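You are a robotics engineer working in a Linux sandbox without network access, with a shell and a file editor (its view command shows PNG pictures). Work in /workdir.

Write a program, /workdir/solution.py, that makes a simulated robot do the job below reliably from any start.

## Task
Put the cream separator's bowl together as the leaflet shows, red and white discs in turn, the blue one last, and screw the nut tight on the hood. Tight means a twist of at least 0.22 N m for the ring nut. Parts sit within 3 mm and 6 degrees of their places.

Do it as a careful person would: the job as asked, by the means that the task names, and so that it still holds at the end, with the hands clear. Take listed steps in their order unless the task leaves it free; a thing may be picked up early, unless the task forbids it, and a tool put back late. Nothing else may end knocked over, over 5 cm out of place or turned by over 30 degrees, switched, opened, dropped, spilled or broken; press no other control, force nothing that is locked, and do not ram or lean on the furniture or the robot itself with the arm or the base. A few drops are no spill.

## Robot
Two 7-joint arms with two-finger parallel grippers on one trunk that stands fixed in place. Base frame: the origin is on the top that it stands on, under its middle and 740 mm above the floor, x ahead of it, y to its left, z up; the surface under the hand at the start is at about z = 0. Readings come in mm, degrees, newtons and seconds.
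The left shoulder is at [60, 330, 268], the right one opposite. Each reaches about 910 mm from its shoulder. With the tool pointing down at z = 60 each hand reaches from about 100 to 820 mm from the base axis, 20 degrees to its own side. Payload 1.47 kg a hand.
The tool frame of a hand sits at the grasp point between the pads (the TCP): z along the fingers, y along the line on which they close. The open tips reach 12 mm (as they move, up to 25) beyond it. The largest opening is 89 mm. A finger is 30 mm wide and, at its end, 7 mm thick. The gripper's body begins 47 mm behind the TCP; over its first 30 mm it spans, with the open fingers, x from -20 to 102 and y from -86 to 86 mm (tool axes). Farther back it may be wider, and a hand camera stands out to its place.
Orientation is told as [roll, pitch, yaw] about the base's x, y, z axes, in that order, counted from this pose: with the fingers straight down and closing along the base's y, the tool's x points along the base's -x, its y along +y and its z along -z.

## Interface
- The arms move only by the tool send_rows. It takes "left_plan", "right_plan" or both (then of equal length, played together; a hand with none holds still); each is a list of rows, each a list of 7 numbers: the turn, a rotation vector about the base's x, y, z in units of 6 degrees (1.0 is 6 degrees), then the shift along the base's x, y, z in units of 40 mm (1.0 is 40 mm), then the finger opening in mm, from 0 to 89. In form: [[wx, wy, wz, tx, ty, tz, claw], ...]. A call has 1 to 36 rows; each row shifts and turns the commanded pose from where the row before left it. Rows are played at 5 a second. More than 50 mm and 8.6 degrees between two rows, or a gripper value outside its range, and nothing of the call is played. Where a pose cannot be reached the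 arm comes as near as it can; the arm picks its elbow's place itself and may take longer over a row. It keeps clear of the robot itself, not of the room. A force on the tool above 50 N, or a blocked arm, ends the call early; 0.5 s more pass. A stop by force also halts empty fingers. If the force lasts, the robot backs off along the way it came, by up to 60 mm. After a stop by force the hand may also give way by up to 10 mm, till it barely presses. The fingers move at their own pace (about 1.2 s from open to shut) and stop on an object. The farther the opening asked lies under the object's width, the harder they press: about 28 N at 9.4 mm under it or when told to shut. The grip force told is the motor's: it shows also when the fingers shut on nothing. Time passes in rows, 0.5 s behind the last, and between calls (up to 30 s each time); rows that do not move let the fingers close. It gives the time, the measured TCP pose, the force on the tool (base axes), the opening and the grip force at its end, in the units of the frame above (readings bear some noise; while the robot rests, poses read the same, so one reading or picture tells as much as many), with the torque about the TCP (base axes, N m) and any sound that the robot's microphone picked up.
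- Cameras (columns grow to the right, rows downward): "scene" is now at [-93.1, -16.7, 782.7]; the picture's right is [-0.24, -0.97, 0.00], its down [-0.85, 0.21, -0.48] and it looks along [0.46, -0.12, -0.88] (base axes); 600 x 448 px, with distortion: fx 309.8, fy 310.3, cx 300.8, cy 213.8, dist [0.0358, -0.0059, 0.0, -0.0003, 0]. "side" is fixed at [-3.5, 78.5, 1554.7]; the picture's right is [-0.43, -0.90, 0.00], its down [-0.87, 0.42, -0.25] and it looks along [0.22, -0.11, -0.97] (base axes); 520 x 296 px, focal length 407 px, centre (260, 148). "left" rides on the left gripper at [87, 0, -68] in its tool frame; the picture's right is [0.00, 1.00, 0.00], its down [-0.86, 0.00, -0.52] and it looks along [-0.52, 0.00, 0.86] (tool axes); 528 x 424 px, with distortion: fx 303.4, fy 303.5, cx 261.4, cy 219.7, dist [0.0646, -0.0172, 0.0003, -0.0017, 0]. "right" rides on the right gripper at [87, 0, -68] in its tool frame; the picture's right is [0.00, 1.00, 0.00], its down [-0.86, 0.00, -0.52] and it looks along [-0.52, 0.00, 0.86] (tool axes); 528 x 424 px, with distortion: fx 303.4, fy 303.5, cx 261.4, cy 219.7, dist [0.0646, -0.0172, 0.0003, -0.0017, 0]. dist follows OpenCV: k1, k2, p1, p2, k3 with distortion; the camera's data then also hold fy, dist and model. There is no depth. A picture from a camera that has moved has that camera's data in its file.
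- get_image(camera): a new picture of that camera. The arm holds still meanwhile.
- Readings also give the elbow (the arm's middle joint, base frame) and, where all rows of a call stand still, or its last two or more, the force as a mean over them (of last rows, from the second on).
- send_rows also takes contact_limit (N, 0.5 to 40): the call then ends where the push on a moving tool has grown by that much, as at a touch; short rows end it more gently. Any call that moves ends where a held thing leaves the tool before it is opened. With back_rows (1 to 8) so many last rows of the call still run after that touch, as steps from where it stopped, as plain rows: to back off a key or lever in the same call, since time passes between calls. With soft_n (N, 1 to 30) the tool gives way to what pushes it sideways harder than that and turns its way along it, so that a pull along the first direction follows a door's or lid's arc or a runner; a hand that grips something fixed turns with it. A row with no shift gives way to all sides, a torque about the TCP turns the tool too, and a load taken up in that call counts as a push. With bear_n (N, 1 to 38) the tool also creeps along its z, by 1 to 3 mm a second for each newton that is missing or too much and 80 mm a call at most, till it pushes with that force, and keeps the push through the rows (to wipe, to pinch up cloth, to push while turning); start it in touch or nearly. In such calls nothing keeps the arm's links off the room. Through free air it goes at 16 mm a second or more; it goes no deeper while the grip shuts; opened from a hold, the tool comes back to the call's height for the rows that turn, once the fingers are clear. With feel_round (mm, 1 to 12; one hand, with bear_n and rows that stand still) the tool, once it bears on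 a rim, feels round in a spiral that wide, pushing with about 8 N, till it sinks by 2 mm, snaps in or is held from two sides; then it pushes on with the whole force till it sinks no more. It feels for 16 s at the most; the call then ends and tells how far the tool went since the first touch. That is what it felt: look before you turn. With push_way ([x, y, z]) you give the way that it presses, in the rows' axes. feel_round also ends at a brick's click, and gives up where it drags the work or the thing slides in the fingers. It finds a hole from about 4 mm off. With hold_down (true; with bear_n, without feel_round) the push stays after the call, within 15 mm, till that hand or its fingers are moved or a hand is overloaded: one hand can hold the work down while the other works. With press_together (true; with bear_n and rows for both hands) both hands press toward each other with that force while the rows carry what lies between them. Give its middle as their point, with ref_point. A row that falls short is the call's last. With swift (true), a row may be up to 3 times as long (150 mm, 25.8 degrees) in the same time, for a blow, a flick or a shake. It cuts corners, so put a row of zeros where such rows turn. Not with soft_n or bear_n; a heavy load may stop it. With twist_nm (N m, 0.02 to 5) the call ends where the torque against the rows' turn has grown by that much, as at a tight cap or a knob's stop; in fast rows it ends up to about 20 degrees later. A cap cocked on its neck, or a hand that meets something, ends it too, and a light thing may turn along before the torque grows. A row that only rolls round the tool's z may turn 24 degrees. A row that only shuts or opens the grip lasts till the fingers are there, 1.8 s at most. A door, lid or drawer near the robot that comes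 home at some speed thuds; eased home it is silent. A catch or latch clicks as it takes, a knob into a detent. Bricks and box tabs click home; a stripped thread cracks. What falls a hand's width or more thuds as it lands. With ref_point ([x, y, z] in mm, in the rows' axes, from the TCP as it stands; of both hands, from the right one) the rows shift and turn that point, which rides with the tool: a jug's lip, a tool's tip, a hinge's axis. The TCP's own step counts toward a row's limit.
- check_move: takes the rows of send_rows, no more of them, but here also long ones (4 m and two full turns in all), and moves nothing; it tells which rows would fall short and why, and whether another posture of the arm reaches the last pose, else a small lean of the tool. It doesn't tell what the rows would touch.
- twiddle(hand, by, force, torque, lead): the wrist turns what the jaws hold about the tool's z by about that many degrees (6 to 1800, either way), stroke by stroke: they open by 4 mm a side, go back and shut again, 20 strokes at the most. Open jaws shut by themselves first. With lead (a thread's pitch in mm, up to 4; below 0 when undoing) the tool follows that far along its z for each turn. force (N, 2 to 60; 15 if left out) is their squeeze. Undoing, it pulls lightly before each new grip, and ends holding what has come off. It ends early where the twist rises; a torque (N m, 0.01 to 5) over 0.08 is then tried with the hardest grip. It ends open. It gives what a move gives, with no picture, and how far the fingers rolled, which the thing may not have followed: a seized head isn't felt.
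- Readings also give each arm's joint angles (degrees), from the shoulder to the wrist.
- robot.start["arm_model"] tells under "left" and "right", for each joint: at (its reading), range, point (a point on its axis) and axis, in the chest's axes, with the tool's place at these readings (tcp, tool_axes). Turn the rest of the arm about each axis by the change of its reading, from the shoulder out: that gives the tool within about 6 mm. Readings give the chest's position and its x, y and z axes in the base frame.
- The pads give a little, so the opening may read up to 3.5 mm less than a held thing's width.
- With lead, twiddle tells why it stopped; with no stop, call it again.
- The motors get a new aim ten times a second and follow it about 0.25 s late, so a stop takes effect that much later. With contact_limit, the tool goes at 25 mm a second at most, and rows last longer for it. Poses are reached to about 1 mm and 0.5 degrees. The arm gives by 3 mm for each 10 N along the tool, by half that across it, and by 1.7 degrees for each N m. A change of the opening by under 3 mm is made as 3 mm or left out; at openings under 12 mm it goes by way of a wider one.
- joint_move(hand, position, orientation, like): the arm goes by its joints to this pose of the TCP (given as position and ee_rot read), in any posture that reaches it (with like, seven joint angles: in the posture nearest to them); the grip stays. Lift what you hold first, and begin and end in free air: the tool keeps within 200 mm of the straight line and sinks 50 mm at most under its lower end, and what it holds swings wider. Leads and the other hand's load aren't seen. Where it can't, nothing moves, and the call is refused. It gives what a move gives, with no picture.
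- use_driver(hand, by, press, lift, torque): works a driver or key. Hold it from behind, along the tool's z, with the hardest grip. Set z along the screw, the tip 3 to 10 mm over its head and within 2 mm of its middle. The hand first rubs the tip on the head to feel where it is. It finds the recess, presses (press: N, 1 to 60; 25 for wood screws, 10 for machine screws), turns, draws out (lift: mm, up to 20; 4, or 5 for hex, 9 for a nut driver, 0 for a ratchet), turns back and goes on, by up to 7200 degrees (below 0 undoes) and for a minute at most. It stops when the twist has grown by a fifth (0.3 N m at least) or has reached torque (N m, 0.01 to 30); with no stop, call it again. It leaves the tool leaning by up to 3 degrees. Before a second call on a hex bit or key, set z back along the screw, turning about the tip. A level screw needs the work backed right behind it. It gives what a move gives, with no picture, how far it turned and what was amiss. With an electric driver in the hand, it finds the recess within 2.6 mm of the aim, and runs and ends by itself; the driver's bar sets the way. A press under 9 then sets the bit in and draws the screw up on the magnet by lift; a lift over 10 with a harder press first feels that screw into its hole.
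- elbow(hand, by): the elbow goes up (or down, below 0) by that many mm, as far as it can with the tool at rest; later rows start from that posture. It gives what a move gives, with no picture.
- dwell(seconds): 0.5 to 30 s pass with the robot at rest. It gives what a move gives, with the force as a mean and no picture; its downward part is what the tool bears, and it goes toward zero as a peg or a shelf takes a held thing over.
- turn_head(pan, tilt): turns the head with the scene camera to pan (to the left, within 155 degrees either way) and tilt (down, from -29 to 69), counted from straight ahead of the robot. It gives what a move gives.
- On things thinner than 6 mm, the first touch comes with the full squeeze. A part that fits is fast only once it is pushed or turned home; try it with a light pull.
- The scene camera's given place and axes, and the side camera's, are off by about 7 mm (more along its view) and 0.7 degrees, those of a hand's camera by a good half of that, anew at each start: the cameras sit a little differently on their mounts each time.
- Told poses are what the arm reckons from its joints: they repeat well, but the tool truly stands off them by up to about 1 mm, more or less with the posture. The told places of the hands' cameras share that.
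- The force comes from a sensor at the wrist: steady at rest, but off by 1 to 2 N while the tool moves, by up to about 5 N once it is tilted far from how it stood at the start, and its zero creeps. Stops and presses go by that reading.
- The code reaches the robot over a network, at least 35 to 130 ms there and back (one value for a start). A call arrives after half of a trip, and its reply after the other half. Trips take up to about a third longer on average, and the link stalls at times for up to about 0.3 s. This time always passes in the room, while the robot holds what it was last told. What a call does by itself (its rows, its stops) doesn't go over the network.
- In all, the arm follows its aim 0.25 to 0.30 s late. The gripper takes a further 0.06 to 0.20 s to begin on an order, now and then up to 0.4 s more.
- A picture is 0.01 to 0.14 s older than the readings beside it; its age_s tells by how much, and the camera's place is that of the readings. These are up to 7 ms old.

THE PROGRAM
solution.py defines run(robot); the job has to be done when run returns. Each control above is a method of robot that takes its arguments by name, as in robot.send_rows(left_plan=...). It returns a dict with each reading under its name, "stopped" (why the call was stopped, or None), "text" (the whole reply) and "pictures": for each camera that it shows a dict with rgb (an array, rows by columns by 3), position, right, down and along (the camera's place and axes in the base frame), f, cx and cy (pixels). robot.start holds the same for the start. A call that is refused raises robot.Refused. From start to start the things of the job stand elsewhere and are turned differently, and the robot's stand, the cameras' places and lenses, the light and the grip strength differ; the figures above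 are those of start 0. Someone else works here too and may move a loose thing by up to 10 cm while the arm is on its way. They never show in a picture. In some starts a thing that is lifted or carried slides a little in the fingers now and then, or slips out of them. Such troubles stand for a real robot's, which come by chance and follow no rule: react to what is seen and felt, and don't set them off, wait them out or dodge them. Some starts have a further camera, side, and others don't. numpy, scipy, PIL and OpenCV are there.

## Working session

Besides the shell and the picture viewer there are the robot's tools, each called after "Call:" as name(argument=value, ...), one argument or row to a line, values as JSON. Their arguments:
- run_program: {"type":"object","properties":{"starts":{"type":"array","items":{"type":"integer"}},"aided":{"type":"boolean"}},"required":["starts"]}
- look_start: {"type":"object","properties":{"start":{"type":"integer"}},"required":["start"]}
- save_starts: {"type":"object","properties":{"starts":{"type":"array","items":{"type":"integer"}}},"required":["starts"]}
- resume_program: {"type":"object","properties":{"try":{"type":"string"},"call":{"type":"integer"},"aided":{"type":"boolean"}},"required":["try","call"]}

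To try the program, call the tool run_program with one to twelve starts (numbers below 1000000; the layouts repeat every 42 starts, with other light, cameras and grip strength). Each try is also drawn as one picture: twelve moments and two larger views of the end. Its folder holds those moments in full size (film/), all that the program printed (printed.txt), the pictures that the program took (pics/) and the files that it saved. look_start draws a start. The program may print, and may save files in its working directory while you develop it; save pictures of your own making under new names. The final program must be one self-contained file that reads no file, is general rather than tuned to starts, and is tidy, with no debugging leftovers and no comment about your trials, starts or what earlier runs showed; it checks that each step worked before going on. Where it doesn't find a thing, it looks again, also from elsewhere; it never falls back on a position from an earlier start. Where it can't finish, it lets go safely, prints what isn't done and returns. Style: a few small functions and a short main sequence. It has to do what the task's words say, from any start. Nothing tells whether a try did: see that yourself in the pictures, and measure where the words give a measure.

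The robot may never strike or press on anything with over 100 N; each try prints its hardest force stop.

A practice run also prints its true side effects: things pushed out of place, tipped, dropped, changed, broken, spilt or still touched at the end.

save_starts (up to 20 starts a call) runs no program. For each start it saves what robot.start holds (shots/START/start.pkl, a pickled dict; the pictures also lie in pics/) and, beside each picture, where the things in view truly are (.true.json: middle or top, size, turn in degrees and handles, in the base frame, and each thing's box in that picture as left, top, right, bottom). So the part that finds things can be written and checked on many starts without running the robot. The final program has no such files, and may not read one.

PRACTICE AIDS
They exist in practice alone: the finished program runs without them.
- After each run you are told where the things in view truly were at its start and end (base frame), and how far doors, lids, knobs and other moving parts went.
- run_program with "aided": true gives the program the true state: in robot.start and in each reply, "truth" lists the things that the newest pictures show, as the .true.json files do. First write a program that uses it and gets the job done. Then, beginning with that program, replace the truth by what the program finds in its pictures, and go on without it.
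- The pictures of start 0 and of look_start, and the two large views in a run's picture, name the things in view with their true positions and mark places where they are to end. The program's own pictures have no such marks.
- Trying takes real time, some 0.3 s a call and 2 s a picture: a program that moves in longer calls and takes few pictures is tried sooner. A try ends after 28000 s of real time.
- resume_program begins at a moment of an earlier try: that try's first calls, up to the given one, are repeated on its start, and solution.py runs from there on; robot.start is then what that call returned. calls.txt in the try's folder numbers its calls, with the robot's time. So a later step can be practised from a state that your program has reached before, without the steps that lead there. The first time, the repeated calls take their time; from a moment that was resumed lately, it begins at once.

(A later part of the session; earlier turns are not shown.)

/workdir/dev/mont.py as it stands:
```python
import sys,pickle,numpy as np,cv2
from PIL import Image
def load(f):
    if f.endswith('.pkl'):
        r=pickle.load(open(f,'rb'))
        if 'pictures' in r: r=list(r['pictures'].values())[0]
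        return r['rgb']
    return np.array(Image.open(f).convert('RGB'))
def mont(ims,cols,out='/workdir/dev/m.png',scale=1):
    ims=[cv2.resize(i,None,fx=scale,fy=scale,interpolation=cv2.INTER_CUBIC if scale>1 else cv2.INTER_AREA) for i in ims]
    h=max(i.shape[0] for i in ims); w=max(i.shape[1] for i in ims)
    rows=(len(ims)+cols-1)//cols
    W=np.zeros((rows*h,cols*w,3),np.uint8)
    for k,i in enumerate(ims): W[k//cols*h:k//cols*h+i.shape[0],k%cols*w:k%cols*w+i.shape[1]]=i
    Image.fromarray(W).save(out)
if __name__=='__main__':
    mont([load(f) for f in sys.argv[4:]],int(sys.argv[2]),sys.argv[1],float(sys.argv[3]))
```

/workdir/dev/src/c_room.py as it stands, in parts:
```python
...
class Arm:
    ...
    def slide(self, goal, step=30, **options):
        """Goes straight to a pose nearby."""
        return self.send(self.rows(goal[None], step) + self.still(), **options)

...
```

Call:
run_program(
  starts=[18,19,20,21,22,23,24,25],
  aided=true,
)

```text
start 18: the program ran to its end; ended at 853 s after 406 calls; force stops 0; side effects: none; picture: runs/023_start18/film.png
truly, at the start (base frame, mm): sealing ring middle [130.0, 116.0, 4.0], turned -34.0 degrees; disc carrier middle [571.0, 501.0, 42.0], turned 107.0 degrees; ribbed disc middle [269.0, 352.0, 13.0], turned -114.0 degrees; smooth disc middle [194.0, -138.0, 13.0], turned -40.0 degrees; ribbed disc middle [412.0, -188.0, 13.0], turned 9.0 degrees; smooth disc middle [431.0, 24.0, 13.0], turned 146.0 degrees; ribbed disc middle [273.0, 493.0, 13.0], turned 108.0 degrees; smooth disc middle [194.0, -278.0, 13.0], turned 29.0 degrees; cream disc middle [418.0, 391.0, 18.0], turned -120.0 degrees; bowl hood middle [357.0, 229.0, 52.0], turned -85.0 degrees; ring nut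 middle [320.0, -98.0, 8.0], turned -28.0 degrees
truly, at the end (base frame, mm): sealing ring middle [331.0, 100.0, 24.0], turned -76.0 degrees; disc carrier middle [330.0, 100.0, 76.0], turned 49.0 degrees; ribbed disc middle [330.0, 100.0, 55.0], turned -159.0 degrees; smooth disc middle [331.0, 99.0, 95.0], turned -6.0 degrees; ribbed disc middle [330.0, 100.0, 71.0], turned 51.0 degrees; smooth disc middle [330.0, 100.0, 63.0], turned 144.0 degrees; ribbed disc middle [330.0, 99.0, 87.0], turned -123.0 degrees; smooth disc middle [331.0, 99.0, 79.0], turned 44.0 degrees; cream disc middle [330.0, 99.0, 107.0], turned -170.0 degrees; bowl hood middle [330.0, 100.0, 80.0], turned -107.0 degrees; ring nut middle [330.0, 100.0, 140.0], turned -103.0 degrees

start 19: the program ran to its end; ended at 750 s after 346 calls; force stops 0; side effects: none; picture: runs/023_start19/film.png
truly, at the start (base frame, mm): sealing ring middle [161.0, -87.0, 4.0], turned -115.0 degrees; disc carrier middle [400.0, -30.0, 42.0], turned 148.0 degrees; ribbed disc middle [285.0, 13.0, 13.0], turned -9.0 degrees; smooth disc middle [209.0, -299.0, 13.0], turned -164.0 degrees; ribbed disc middle [256.0, -446.0, 13.0], turned 2.0 degrees; smooth disc middle [511.0, 115.0, 13.0], turned 174.0 degrees; ribbed disc middle [264.0, 161.0, 13.0], turned -82.0 degrees; smooth disc middle [260.0, -609.0, 13.0], turned 95.0 degrees; cream disc middle [454.0, 297.0, 18.0], turned 60.0 degrees; bowl hood middle [358.0, -283.0, 52.0], turned 96.0 degrees; ring nut middle [421.0, -135.0, 8.0], turned 125.0 degrees; separator leaflet middle [589.0, -248.0, 133.0], turned -93.0 degrees
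truly, at the end (base frame, mm): sealing ring middle [280.0, -150.0, 24.0], turned -71.0 degrees; disc carrier middle [280.0, -150.0, 76.0], turned 146.0 degrees; ribbed disc middle [280.0, -150.0, 55.0], turned -22.0 degrees; smooth disc middle [280.0, -150.0, 63.0], turned -86.0 degrees; ribbed disc middle [280.0, -151.0, 71.0], turned 72.0 degrees; smooth disc middle [280.0, -150.0, 79.0], turned 134.0 degrees; ribbed disc middle [279.0, -150.0, 87.0], turned -107.0 degrees; smooth disc middle [280.0, -150.0, 95.0], turned -171.0 degrees; cream disc middle [281.0, -150.0, 107.0], turned 0.0 degrees; bowl hood middle [280.0, -150.0, 80.0], turned 125.0 degrees; ring nut middle [280.0, -150.0, 140.0], turned 39.0 degrees

start 20: the program ran to its end; ended at 686 s after 310 calls; force stops 0; side effects: none; picture: runs/023_start20/film.png
truly, at the start (base frame, mm): sealing ring middle [139.0, -177.0, 4.0], turned -139.0 degrees; disc carrier middle [427.0, -41.0, 42.0], turned 2.0 degrees; ribbed disc middle [219.0, 101.0, 13.0], turned 61.0 degrees; smooth disc middle [452.0, -240.0, 13.0], turned 145.0 degrees; ribbed disc middle [210.0, -386.0, 13.0], turned -80.0 degrees; smooth disc middle [575.0, 205.0, 13.0], turned -92.0 degrees; ribbed disc middle [359.0, 137.0, 13.0], turned -162.0 degrees; smooth disc middle [337.0, -321.0, 13.0], turned -62.0 degrees; cream disc middle [470.0, 67.0, 18.0], turned 2.0 degrees; bowl hood middle [448.0, -510.0, 52.0], turned 140.0 degrees; ring nut middle [450.0, -382.0, 8.0], turned -33.0 degrees; separator leaflet middle [625.0, -189.0, 133.0], turned -89.0 degrees
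truly, at the end (base frame, mm): sealing ring middle [330.0, -200.0, 24.0], turned -24.0 degrees; disc carrier middle [330.0, -200.0, 76.0], turned -5.0 degrees; ribbed disc middle [330.0, -200.0, 87.0], turned 53.0 degrees; smooth disc middle [331.0, -200.0, 63.0], turned 165.0 degrees; ribbed disc middle [330.0, -200.0, 71.0], turned -38.0 degrees; smooth disc middle [330.0, -200.0, 95.0], turned -141.0 degrees; ribbed disc middle [329.0, -200.0, 55.0], turned 174.0 degrees; smooth disc middle [331.0, -199.0, 79.0], turned 12.0 degrees; cream disc middle [330.0, -201.0, 107.0], turned -8.0 degrees; bowl hood middle [330.0, -201.0, 80.0], turned -169.0 degrees; ring nut middle [330.0, -200.0, 140.0], turned -88.0 degrees

start 21: the program ran to its end; ended at 754 s after 345 calls; force stops 0; side effects: none; picture: runs/023_start21/film.png
truly, at the start (base frame, mm): sealing ring middle [224.0, 212.0, 4.0], turned 71.0 degrees; disc carrier middle [520.0, 475.0, 42.0], turned -10.0 degrees; ribbed disc middle [296.0, 366.0, 13.0], turned 102.0 degrees; smooth disc middle [300.0, -212.0, 13.0], turned 150.0 degrees; ribbed disc middle [189.0, -79.0, 13.0], turned -17.0 degrees; smooth disc middle [416.0, 381.0, 13.0], turned -107.0 degrees; ribbed disc middle [278.0, 522.0, 13.0], turned -121.0 degrees; smooth disc middle [405.0, -234.0, 13.0], turned -5.0 degrees; cream disc middle [376.0, 241.0, 18.0], turned 107.0 degrees; bowl hood middle [468.0, 57.0, 52.0], turned -173.0 degrees; ring nut middle [330.0, -9.0, 8.0], turned 166.0 degrees; separator leaflet middle [652.0, 139.0, 133.0], turned -87.0 degrees
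truly, at the end (base frame, mm): sealing ring middle [330.0, 100.0, 24.0], turned 50.0 degrees; disc carrier middle [330.0, 100.0, 76.0], turned -71.0 degrees; ribbed disc middle [330.0, 101.0, 55.0], turned 33.0 degrees; smooth disc middle [330.0, 100.0, 95.0], turned -178.0 degrees; ribbed disc middle [330.0, 101.0, 87.0], turned -22.0 degrees; smooth disc middle [330.0, 100.0, 63.0], turned -151.0 degrees; smooth disc middle [330.0, 100.0, 79.0], turned 37.0 degrees; cream disc middle [330.0, 101.0, 107.0], turned 82.0 degrees; bowl hood middle [329.0, 100.0, 80.0], turned -164.0 degrees; ring nut middle [330.0, 100.0, 140.0], turned 132.0 degrees

start 22: the program ran to its end; ended at 781 s after 338 calls; force stops 0; side effects: none; picture: runs/023_start22/film.png
truly, at the start (base frame, mm): sealing ring middle [251.0, -57.0, 4.0], turned 29.0 degrees; disc carrier middle [459.0, -225.0, 42.0], turned 150.0 degrees; ribbed disc middle [271.0, 120.0, 13.0], turned 125.0 degrees; ribbed disc middle [472.0, -503.0, 13.0], turned -64.0 degrees; smooth disc middle [342.0, 228.0, 13.0], turned 88.0 degrees; ribbed disc middle [598.0, 238.0, 13.0], turned 13.0 degrees; smooth disc middle [387.0, -647.0, 13.0], turned -41.0 degrees; cream disc middle [531.0, 74.0, 18.0], turned -4.0 degrees; bowl hood middle [389.0, -346.0, 52.0], turned 67.0 degrees; ring nut middle [251.0, -396.0, 8.0], turned 155.0 degrees; separator leaflet middle [624.0, -200.0, 133.0], turned -90.0 degrees
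truly, at the end (base frame, mm): sealing ring middle [330.0, -201.0, 24.0], turned 143.0 degrees; disc carrier middle [330.0, -201.0, 76.0], turned 163.0 degrees; ribbed disc middle [330.0, -201.0, 71.0], turned 107.0 degrees; ribbed disc middle [331.0, -201.0, 55.0], turned -14.0 degrees; smooth disc middle [331.0, -201.0, 95.0], turned 45.0 degrees; ribbed disc middle [330.0, -201.0, 87.0], turned -39.0 degrees; smooth disc middle [330.0, -200.0, 63.0], turned 26.0 degrees; cream disc middle [330.0, -200.0, 107.0], turned -39.0 degrees; bowl hood middle [331.0, -201.0, 80.0], turned 97.0 degrees; ring nut middle [330.0, -200.0, 140.0], turned 118.0 degrees

start 23: the program ran to its end; ended at 818 s after 374 calls; force stops 0; side effects: none; picture: runs/023_start23/film.png
truly, at the start (base frame, mm): sealing ring middle [261.0, -261.0, 4.0], turned -85.0 degrees; disc carrier middle [302.0, -57.0, 42.0], turned 52.0 degrees; ribbed disc middle [68.0, -154.0, 13.0], turned -48.0 degrees; smooth disc middle [386.0, -499.0, 13.0], turned -137.0 degrees; ribbed disc middle [749.0, -334.0, 13.0], turned 128.0 degrees; smooth disc middle [477.0, -115.0, 13.0], turned -160.0 degrees; ribbed disc middle [91.0, 102.0, 13.0], turned -151.0 degrees; smooth disc middle [553.0, -567.0, 13.0], turned -156.0 degrees; cream disc middle [377.0, 149.0, 18.0], turned -7.0 degrees; bowl hood middle [559.0, -193.0, 52.0], turned -131.0 degrees; ring nut middle [473.0, -267.0, 8.0], turned 24.0 degrees
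truly, at the end (base frame, mm): sealing ring middle [375.0, -191.0, 24.0], turned -38.0 degrees; disc carrier middle [375.0, -191.0, 76.0], turned 29.0 degrees; ribbed disc middle [375.0, -191.0, 55.0], turned -31.0 degrees; smooth disc middle [375.0, -191.0, 79.0], turned -86.0 degrees; ribbed disc middle [375.0, -191.0, 87.0], turned 132.0 degrees; smooth disc middle [375.0, -191.0, 63.0], turned 76.0 degrees; ribbed disc middle [375.0, -191.0, 71.0], turned 83.0 degrees; smooth disc middle [375.0, -191.0, 95.0], turned -106.0 degrees; cream disc middle [375.0, -191.0, 107.0], turned -86.0 degrees; bowl hood middle [374.0, -191.0, 80.0], turned -123.0 degrees; ring nut middle [375.0, -191.0, 140.0], turned -39.0 degrees

start 24: the program ran to its end; ended at 362 s after 205 calls; force stops 0; side effects: none; picture: runs/023_start24/film.png
truly, at the start (base frame, mm): sealing ring middle [121.0, -102.0, 4.0], turned -123.0 degrees; disc carrier middle [144.0, 181.0, 42.0], turned -164.0 degrees; ribbed disc middle [470.0, 197.0, 13.0], turned 3.0 degrees; smooth disc middle [177.0, -279.0, 13.0], turned -108.0 degrees; ribbed disc middle [351.0, -390.0, 13.0], turned 171.0 degrees; smooth disc middle [259.0, 103.0, 13.0], turned 53.0 degrees; ribbed disc middle [266.0, 353.0, 13.0], turned 77.0 degrees; smooth disc middle [231.0, -399.0, 13.0], turned -171.0 degrees; cream disc middle [408.0, 396.0, 18.0], turned -109.0 degrees; bowl hood middle [379.0, -524.0, 52.0], turned 81.0 degrees; ring nut middle [263.0, -252.0, 8.0], turned -177.0 degrees; separator leaflet middle [495.0, -91.0, 133.0], turned -80.0 degrees
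truly, at the end (base frame, mm): sealing ring middle [277.0, -52.0, 31.0], turned -34.0 degrees; disc carrier middle [144.0, 181.0, 42.0], turned -164.0 degrees; ribbed disc middle [470.0, 197.0, 13.0], turned 3.0 degrees; smooth disc middle [177.0, -279.0, 13.0], turned -108.0 degrees; ribbed disc middle [351.0, -390.0, 13.0], turned 171.0 degrees; smooth disc middle [259.0, 103.0, 13.0], turned 53.0 degrees; ribbed disc middle [266.0, 353.0, 13.0], turned 77.0 degrees; smooth disc middle [231.0, -399.0, 13.0], turned -171.0 degrees; cream disc middle [408.0, 396.0, 18.0], turned -109.0 degrees; bowl hood middle [379.0, -524.0, 52.0], turned 81.0 degrees; ring nut middle [263.0, -252.0, 8.0], turned -177.0 degrees
Not done: no sealing ring is to be seen. Still to go on: sealing ring, disc carrier, red disc, white disc, red disc, white disc, red disc, white disc, blue disc, hood, ring nut.

start 25: the program ran to its end; ended at 691 s after 304 calls; force stops 0; side effects: none; picture: runs/023_start25/film.png
truly, at the start (base frame, mm): sealing ring middle [291.0, 227.0, 4.0], turned 110.0 degrees; disc carrier middle [265.0, 351.0, 42.0], turned 91.0 degrees; ribbed disc middle [222.0, 486.0, 13.0], turned 28.0 degrees; smooth disc middle [424.0, -7.0, 13.0], turned 1.0 degrees; ribbed disc middle [442.0, -277.0, 13.0], turned -115.0 degrees; smooth disc middle [601.0, 284.0, 13.0], turned 6.0 degrees; ribbed disc middle [299.0, 629.0, 13.0], turned 168.0 degrees; smooth disc middle [261.0, -383.0, 13.0], turned -106.0 degrees; cream disc middle [543.0, 546.0, 18.0], turned 154.0 degrees; bowl hood middle [305.0, -170.0, 52.0], turned 10.0 degrees; ring nut middle [368.0, -82.0, 8.0], turned -174.0 degrees; separator leaflet middle [641.0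, -7.0, 133.0], turned -83.0 degrees
truly, at the end (base frame, mm): sealing ring middle [330.0, 99.0, 24.0], turned 66.0 degrees; disc carrier middle [330.0, 100.0, 76.0], turned 45.0 degrees; ribbed disc middle [330.0, 100.0, 71.0], turned -56.0 degrees; smooth disc middle [330.0, 101.0, 79.0], turned 18.0 degrees; ribbed disc middle [330.0, 100.0, 55.0], turned -65.0 degrees; smooth disc middle [329.0, 100.0, 95.0], turned -70.0 degrees; ribbed disc middle [330.0, 100.0, 87.0], turned 76.0 degrees; smooth disc middle [331.0, 100.0, 63.0], turned -33.0 degrees; cream disc middle [330.0, 100.0, 107.0], turned 89.0 degrees; bowl hood middle [330.0, 101.0, 80.0], turned 35.0 degrees; ring nut middle [330.0, 100.0, 140.0], turned 113.0 degrees
```

```bash
cd /workdir/dev && cat > sm <<'E'
#!/bin/bash
# sm RUN... : short summary of the unusual events
for r in "$@"; do echo "== $r: $(grep -c '^plan' ../runs/$r/log.txt) plans, $(grep -c 'unflip t' ../runs/$r/log.txt) unflips, lowers $(awk '/^in hand/{if(n)printf "%d ",n/2; n=0} /lower>slide/{n++} END{printf "%d",n/2}' ../runs/$r/log.txt), torque $(grep -c 'rose to the torque' ../runs/$r/log.txt)/$(grep -c 'screw_down t' ../runs/$r/log.txt)"
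W=500 ./lg $r 'Not done|thud|left the tool|seen None|last look.*(-inf|ev -[1-9])|^rests False|^offer|^set down|reach.*short by|blocked|leant|force on|plan.*(tilt|\[\]$)|grip>slide.*STOP|lift>slide.*STOP|Traceback|turn_over>let_go>view' | sed -E 's/ F \[[^]]*\]//; s/ J \[[^]]*\] E \[[^]]*\]//; s/(left|right) hand out of reach, approached as far as the arm can: //' | grep -v 'grip>slide.* 4[45][.0-9]* .*STOP' | head -${N:-8} | cut -c1-${W:-170}; done
E
./sm $(ls ../runs | grep ^023)
```

```text
== 023_start18: 13 plans, 0 unflips, lowers 1 1 1 1 1 1 1 1 1 1 1, torque 1/4
[182] let_go>release>set_fingers t319 l [273.3 492.9 211.2] [-0.1 -0.4 -142.8] w 48.0 heard: thud
plan red disc [599.2 610. 30.7] tilt 130 lean -135 ev 2.0 [(11, 'left', -125, 225), (-10, 'left', 125, 45)]
offer red disc [440. -75. 330.] tilt 62 lean -120 ev 0.0 (np.float64(29.195277305028718), array([441.8, -71.8, 333.1, -62.5, 240.])) (np.float64(31.2535662336716), array(
set down [230. -0.8 46.3 0. 262.7] 30.722901211786663
== 023_start19: 11 plans, 0 unflips, lowers 1 1 1 1 1 1 1 1 1 1 1, torque 1/4
== 023_start20: 11 plans, 1 unflips, lowers 1 1 1 1 2 1 1 1 1 1 1, torque 1/4
== 023_start21: 13 plans, 1 unflips, lowers 1 1 1 1 1 1 1 1 1 1 1, torque 1/4
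set down [228.7 4.7 32. -15. 107.3] 30.63289691003596
== 023_start22: 12 plans, 2 unflips, lowers 1 1 1 1 1 1 1 1 1 1 1, torque 1/4
set down [307. -63.9 32.3 -15. 227.1] 31.18833208214602
== 023_start23: 12 plans, 0 unflips, lowers 1 2 1 1 1 1 1 1 1 1 1, torque 1/4
== 023_start24: 2 plans, 0 unflips, lowers 1, torque 0/0
plan sealing ring [275.8 -52.8 26.4] tilt 9 lean -147 ev inf [(12, 'left', 45, 33), (7, 'left', 45, 33), (-12, 'right', 45, 393)]
[121] pick>grip>slide t220 l [264.4 -9.3 64.] [0.3 37.1 28.2] w 15.6 STOP CONTACT
Not done: no sealing ring is to be seen. Still to go on: sealing ring, disc carrier, red disc, white disc, red disc, white disc, red disc, white disc, blue disc, hood, ri
== 023_start25: 11 plans, 1 unflips, lowers 1 1 1 1 1 1 1 1 1 1 1, torque 1/4
```

```bash
cd /workdir/dev && W=420 ./lg 023_start18 . | sed -n '/^\[17[6-9]\]/,/^\[182\]/p' | sed -E 's/ J \[[^]]*\] E \[[^]]*\]//'| cut -c1-200; echo; ./lg 023_start24 '^cal'; W=420 ./lg 023_start24 . | sed -n '/^plan seal/,/^\[128\]/p' | grep -vE 'follow t|look_around' | sed -E 's/ J \[[^]]*\] E \[[^]]*\]//'| cut -c1-200
```

```text
[176] pick>grip>slide t310 l [274.6 493.3 91.6] [-0.1 0. -142.9] F [0.2 0. -0.2] w 49.9 
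[177] pick>grip>view p042 [('ribbed disc', [273, 493, 13], 0, 0)]
last look red disc [274.2 493. 0.] ev 4.8
[178] pick>grip>slide t313 l [273.8 492.9 46.7] [-0.4 -0.3 -142.9] F [0.2 -0.1 -0.3] w 49.9 
[179] pick>grip>set_fingers t314 l [273.7 492.9 46.7] [-0.4 -0.3 -142.9] F [0.1 -0.3 -0.2] w 30.4 
[180] pick>lift>slide t316 l [274.5 492.7 54.7] [0.3 -0.1 -142.9] F [0. -0.3 -0.4] w 30.4 
[181] pick>lift>slide t318 l [273.3 492.9 211.3] [-0.1 -0.4 -142.8] F [0. -0.1 -0.1] w 17.7 
[182] let_go>release>set_fingers t319 l [273.3 492.9 211.2] [-0.1 -0.4 -142.8] F [0.2 -0.1 -0.4] w 48.0 heard: thud

cal [1.6 -4.5 -2.3 0.3 -0.1 -0.1 280.3 -50.5] 0.9263414634146342
cal [-1.2 -2.2 -6.1 0.1 0. -0. 279.4 -50.5] 0.941944847605225
plan sealing ring [111.4 -97.7 0.] ev 3.0 [(6, 'left', 45, -3), (-4, 'right', 45, 318), (-7, 'left', 45, 27)]
[84] pick>look_closely>view p020 [('sealing ring', [121, -102, 4], 0, 0)]
seen sealing ring [119.7 -102.1 0.] ev 4.5
[85] pick>grip>slide t154 l [172.1 -147.3 73.8] [0.2 45. -3.] F [0. -1. 0.7] w 15.6 
[86] pick>grip>view p021 []
last look sealing ring [120.2 -101.8 0.] ev 1.6
[87] pick>grip>slide t158 l [126.3 -144.9 28.5] [-0.4 45.2 -3.5] F [0.1 -1.3 0.7] w 15.6 
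[88] pick>grip>set_fingers t159 l [127.8 -145.1 28.9] [-0.4 45.1 -3.5] F [-0.2 -1.4 0.5] w 6.5 
[89] pick>lift>slide t160 l [127.8 -145.2 36.9] [0.3 45.1 -3.] F [0. -1. 0.2] w 6.5 
[90] pick>lift>slide t163 l [127.2 -145. 193.9] [0.1 45. -3.] F [0. -1.1 -0.1] w 6.5 
[93] put_on>centre>view p022 [('sealing ring', [281, -46, 161], 5, 151)]
in hand [6.4 6.9 0.] -0.4378802695198566
[94] put_on>lower>slide t169 l [315. -47.8 194.6] [-0.5 44.9 89.4] F [0.9 -0.5 -0.4] w 6.5 
[95] put_on>lower>slide t175 l [317.2 -47.6 64.5] [0.1 44.8 90.3] F [1.6 -0.3 0.] w 6.5 STOP CONTACT
[96] let_go>release>set_fingers t177 l [317.6 -48. 65.3] [0.1 45. 90.3] F [2.3 -1.4 2.4] w 13.7 
[97] inspect>let_go>slide t179 l [316.5 -47.2 219.8] [0.1 44.8 90.3] F [0.4 -0.6 -0.3] w 13.9 
[98] inspect>let_go>set_fingers t181 l [316.5 -47.3 219.6] [0.1 44.8 90.3] F [0.4 -1. -0.1] w 88.8 
[99] inspect>let_go>view p023 [('sealing ring', [276, -53, 31], 9, 17)]
rests True sealing ring [281.9 -49.7 21.3] ev 0.4
on spindle sealing ring [275.8 -52.8 26.4] tilt 9 lean -147 ev 3.6
plan sealing ring [275.8 -52.8 26.4] tilt 9 lean -147 ev inf [(12, 'left', 45, 33), (7, 'left', 45, 33), (-12, 'right', 45, 393)]
[119] pick>grip>slide t217 l [284.3 4.2 100.5] [0.1 36.3 32.7] F [0.3 -1.2 0.9] w 15.6 
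[120] pick>grip>view p029 [('sealing ring', [276, -53, 31], 9, 17)]
last look sealing ring [277.1 -51.4 28.9] tilt 8 lean -152 ev -0.5
[121] pick>grip>slide t220 l [264.4 -9.3 64.] [0.3 37.1 28.2] F [-0.1 -0.2 1.2] w 15.6 STOP CONTACT
[122] pick>grip>set_fingers t222 l [264.7 -9.5 64.3] [0.2 37.1 28.2] F [0.3 -1.5 1.3] w 0.0 
[123] let_go>release>set_fingers t223 l [264.7 -9.5 64.2] [0.2 37.1 28.2] F [0.2 -1.1 0.5] w 13.9 
[124] pick>let_go>slide t225 l [264.6 -9.1 219.7] [0.2 37.1 28.2] F [0.3 -1.4 0.6] w 13.9 
[125] pick>let_go>set_fingers t227 l [264.7 -9.1 219.6] [0.2 37.1 28.2] F [0.5 -1. 0.6] w 88.8 
[126] pick>let_go>view p030 [('sealing ring', [277, -52, 31], 9, 17)]
```

```bash
cd /workdir/dev && python3 mont.py /tmp/m.png 3 1 ../runs/023_start24/p02{1,2,3}_left.pkl; for r in ../runs/0{18,19,21,23}_*; do r=$(basename $r); echo -n "${r:0:3}_${r:9} "; W=400 ./lg $r . | sed -n '/^plan seal/,/^plan disc/p' | grep -E 'centre>view|in hand|lower>slide|let_go>view|^rests' | sed -E "s/ F .*STOP/ STOP/; s/ F .*//; s/^\[[0-9]*\] [a-z_>]* [pt][0-9]* //; s/'sealing ring', //; s/sealing ring//; s/(\.[0-9])[0-9]+/\1/" | awk 'NR!=3' | tr '\n' ' ' | cut -c1-230; echo; done | grep .
```

```text
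018_1 [] [([331, -97, 169], 2, 164)] l [370.4 -114.3 59.9] [-0.4 44.9 61.7] STOP CONTACT [([331, -100, 24], 0, 20)] rests True  [329.2 -99.1 22.2] ev 3.0 
018_12 [([206, -171, 4], 0, 0)] [([374, -191, 168], 1, 164)] r [349.3 -225.4 60.3] [0.3 45.1 154.3] [([375, -191, 24], 0, 20)] rests True  [375.2 -190.2 24.3] ev 2.3 
018_14 [([369, -188, 169], 0, 164)] in hand [-6. 3. 0.] -inf [([374, -191, 24], 0, 20)] rests True  [373.5 -190.9 23.1] ev 2.2 
018_3 [([282, 49, 168], 0, 164)] in hand [0.8 -1.4 0.] 2.0 [([280, 50, 24], 0, 20)] rests True  [280.9 48.5 20.9] ev 3.1 
018_4 [] [([368, -190, 168], 0, 164)] l [369.9 -147.3 60.3] [0. 45.3 -178.6] STOP CONTACT [([375, -191, 24], 0, 20)] rests True  [373.7 -191.5 23.1] ev 3.2 
018_5 [([330, -103, 170], 2, 164)] in hand [-0.2 -3.6 0.] 3.1 [([330, -100, 24], 0, 20)] rests True  [331.6 -99.9 23.7] ev 3.4 
018_6 [([330, 94, 170], 1, 165)] in hand [0.7 -5.4 0.] -inf [([329, 100, 24], 0, 20)] rests True  [330.3 99.8 21.2] ev 1.8 
018_7 [([328, -199, 170], 0, 165)] in hand [1. 4. 0.] 2.6 [([330, -200, 24], 0, 20)] rests True  [329.6 -199.1 20.5] ev 2.3 
019_12 [([370, -189, 170], 6, 160)] in hand [-6.3 3.4 0.] 0.6 [([374, -191, 24], 0, 20)] rests True  [375.1 -190.4 24.4] ev 4.1 
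019_14 [([369, -188, 169], 0, 164)] in hand [-7. 4. 0.] -inf [([375, -191, 24], 0, 20)] rests True  [373.2 -190.8 22.3] ev 2.5 
021_10 [([330, 5, 170], 1, 165)] in hand [0.1 5.1 0.] 2.8 [([330, 0, 24], 0, 20)] rests True  [329.7 0. 21.5] ev 2.9 
021_11 [([280, -149, 168], 0, 164)] in hand [0.1 2.1 0.] 3.3 [([279, -150, 24], 0, 20)] rests True  [280.4 -150.3 25.] ev 3.4 
021_13 [([331, 95, 169], 2, 164)] in hand [2. -5. 0.] -inf [([330, 100, 24], 0, 20)] rests True  [329.7 100.1 23.9] ev 3.1 
021_15 [([325, -198, 170], 0, 165)] in hand [-5.9 2.1 0.] 2.3 [([330, -200, 24], 0, 20)] rests True  [328.9 -200.5 23.3] ev 3.2 
021_16 [([336, -96, 169], 0, 165)] in hand [6. 5. 0.] -inf [([330, -100, 24], 0, 20)] rests True  [330.8 -99. 22.8] ev 3.0 
021_17 [([325, -97, 169], 1, 164)] in hand [-6. 3. 0.] -inf [([330, -100, 24], 0, 20)] rests True  [329.4 -101.1 22.4] ev 2.8 
021_8 [([331, -200, 169], 0, 165)] in hand [-0.4 0.5 0.] 3.6 [([330, -200, 24], 0, 20)] rests True  [329.4 -199.8 21.6] ev 3.0 
021_9 [([326, -198, 164], 3, 158)] in hand [-6. 4. 0.] -inf [([330, -200, 24], 0, 20)] rests True  [329. -200.5 23.3] ev 3.1 
023_18 [([329, 99, 170], 1, 165)] in hand [-0.5 -1.2 0.] 2.5 r [373.2 89.1 59.6] [0. 44.7 -92.4] [([331, 100, 24], 0, 20)] rests True  [329.9 97.8 21.1] ev 3.1 
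023_19 [([280, -149, 168], 0, 164)] in hand [0.1 1.9 0.] 1.8 l [240.2 -131.8 60.1] [-0.6 45.4 74.1] [([280, -150, 24], 0, 20)] rests True  [279.5 -149.4 23.5] ev 3.0 
023_20 [([324, -197, 169], 0, 165)] in hand [-5.9 3.6 0.] 3.3 l [303.4 -234.3 60.6] [0.2 44.8 147.1] [([330, -200, 24], 0, 20)] rests True  [329.7 -199.9 21.3] ev 1.7 
023_21 [([330, 95, 170], 1, 165)] in hand [2. -5. 0.] -inf r [286.8 89.9 60.5] [0.5 45. -81.8] [([330, 100, 24], 0, 20)] rests True  [330.5 99.9 22.8] ev 3.3 
023_22 [([331, -200, 170], 6, 161)] in hand [1.1 -1.5 0.] 1.9 l [337.4 -155.2 60.1] [-0.1 45. 156.6] STOP CONTACT [([330, -200, 24], 0, 20)] rests True  [328.9 -200.1 22.4] ev 3.7 
023_23 [([190, -187, 4], 0, 0)] [([374, -190, 169], 1, 164)] l [418.7 -181.7 194.8] [0.3 45. 91.5] l [418. -181.7 60.3] [0.2 45. 90.9] STOP CONTACT [([375, -191, 24], 0, 20)] rests True  [374.5 -190.3 21.9] ev 3.2 
023_24 [([281, -46, 161], 5, 151)] in hand [6.4 6.9 0.] -0.4 l [317.2 -47.6 64.5] [0.1 44.8 90.3] STOP CONTACT [([276, -53, 31], 9, 17)] rests True  [281.9 -49.7 21.3] ev 0.4 [([277, -52, 31], 9, 17)] 
023_25 [([330, 97, 171], 2, 165)] in hand [-5.4 -3.6 0.] -3.3 r [377.7 92.7 61.2] [0.5 45. -91.8] [([333, 102, 30], 8, 17)] rests True  [330.6 99.9 24.5] ev 0.8 
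```

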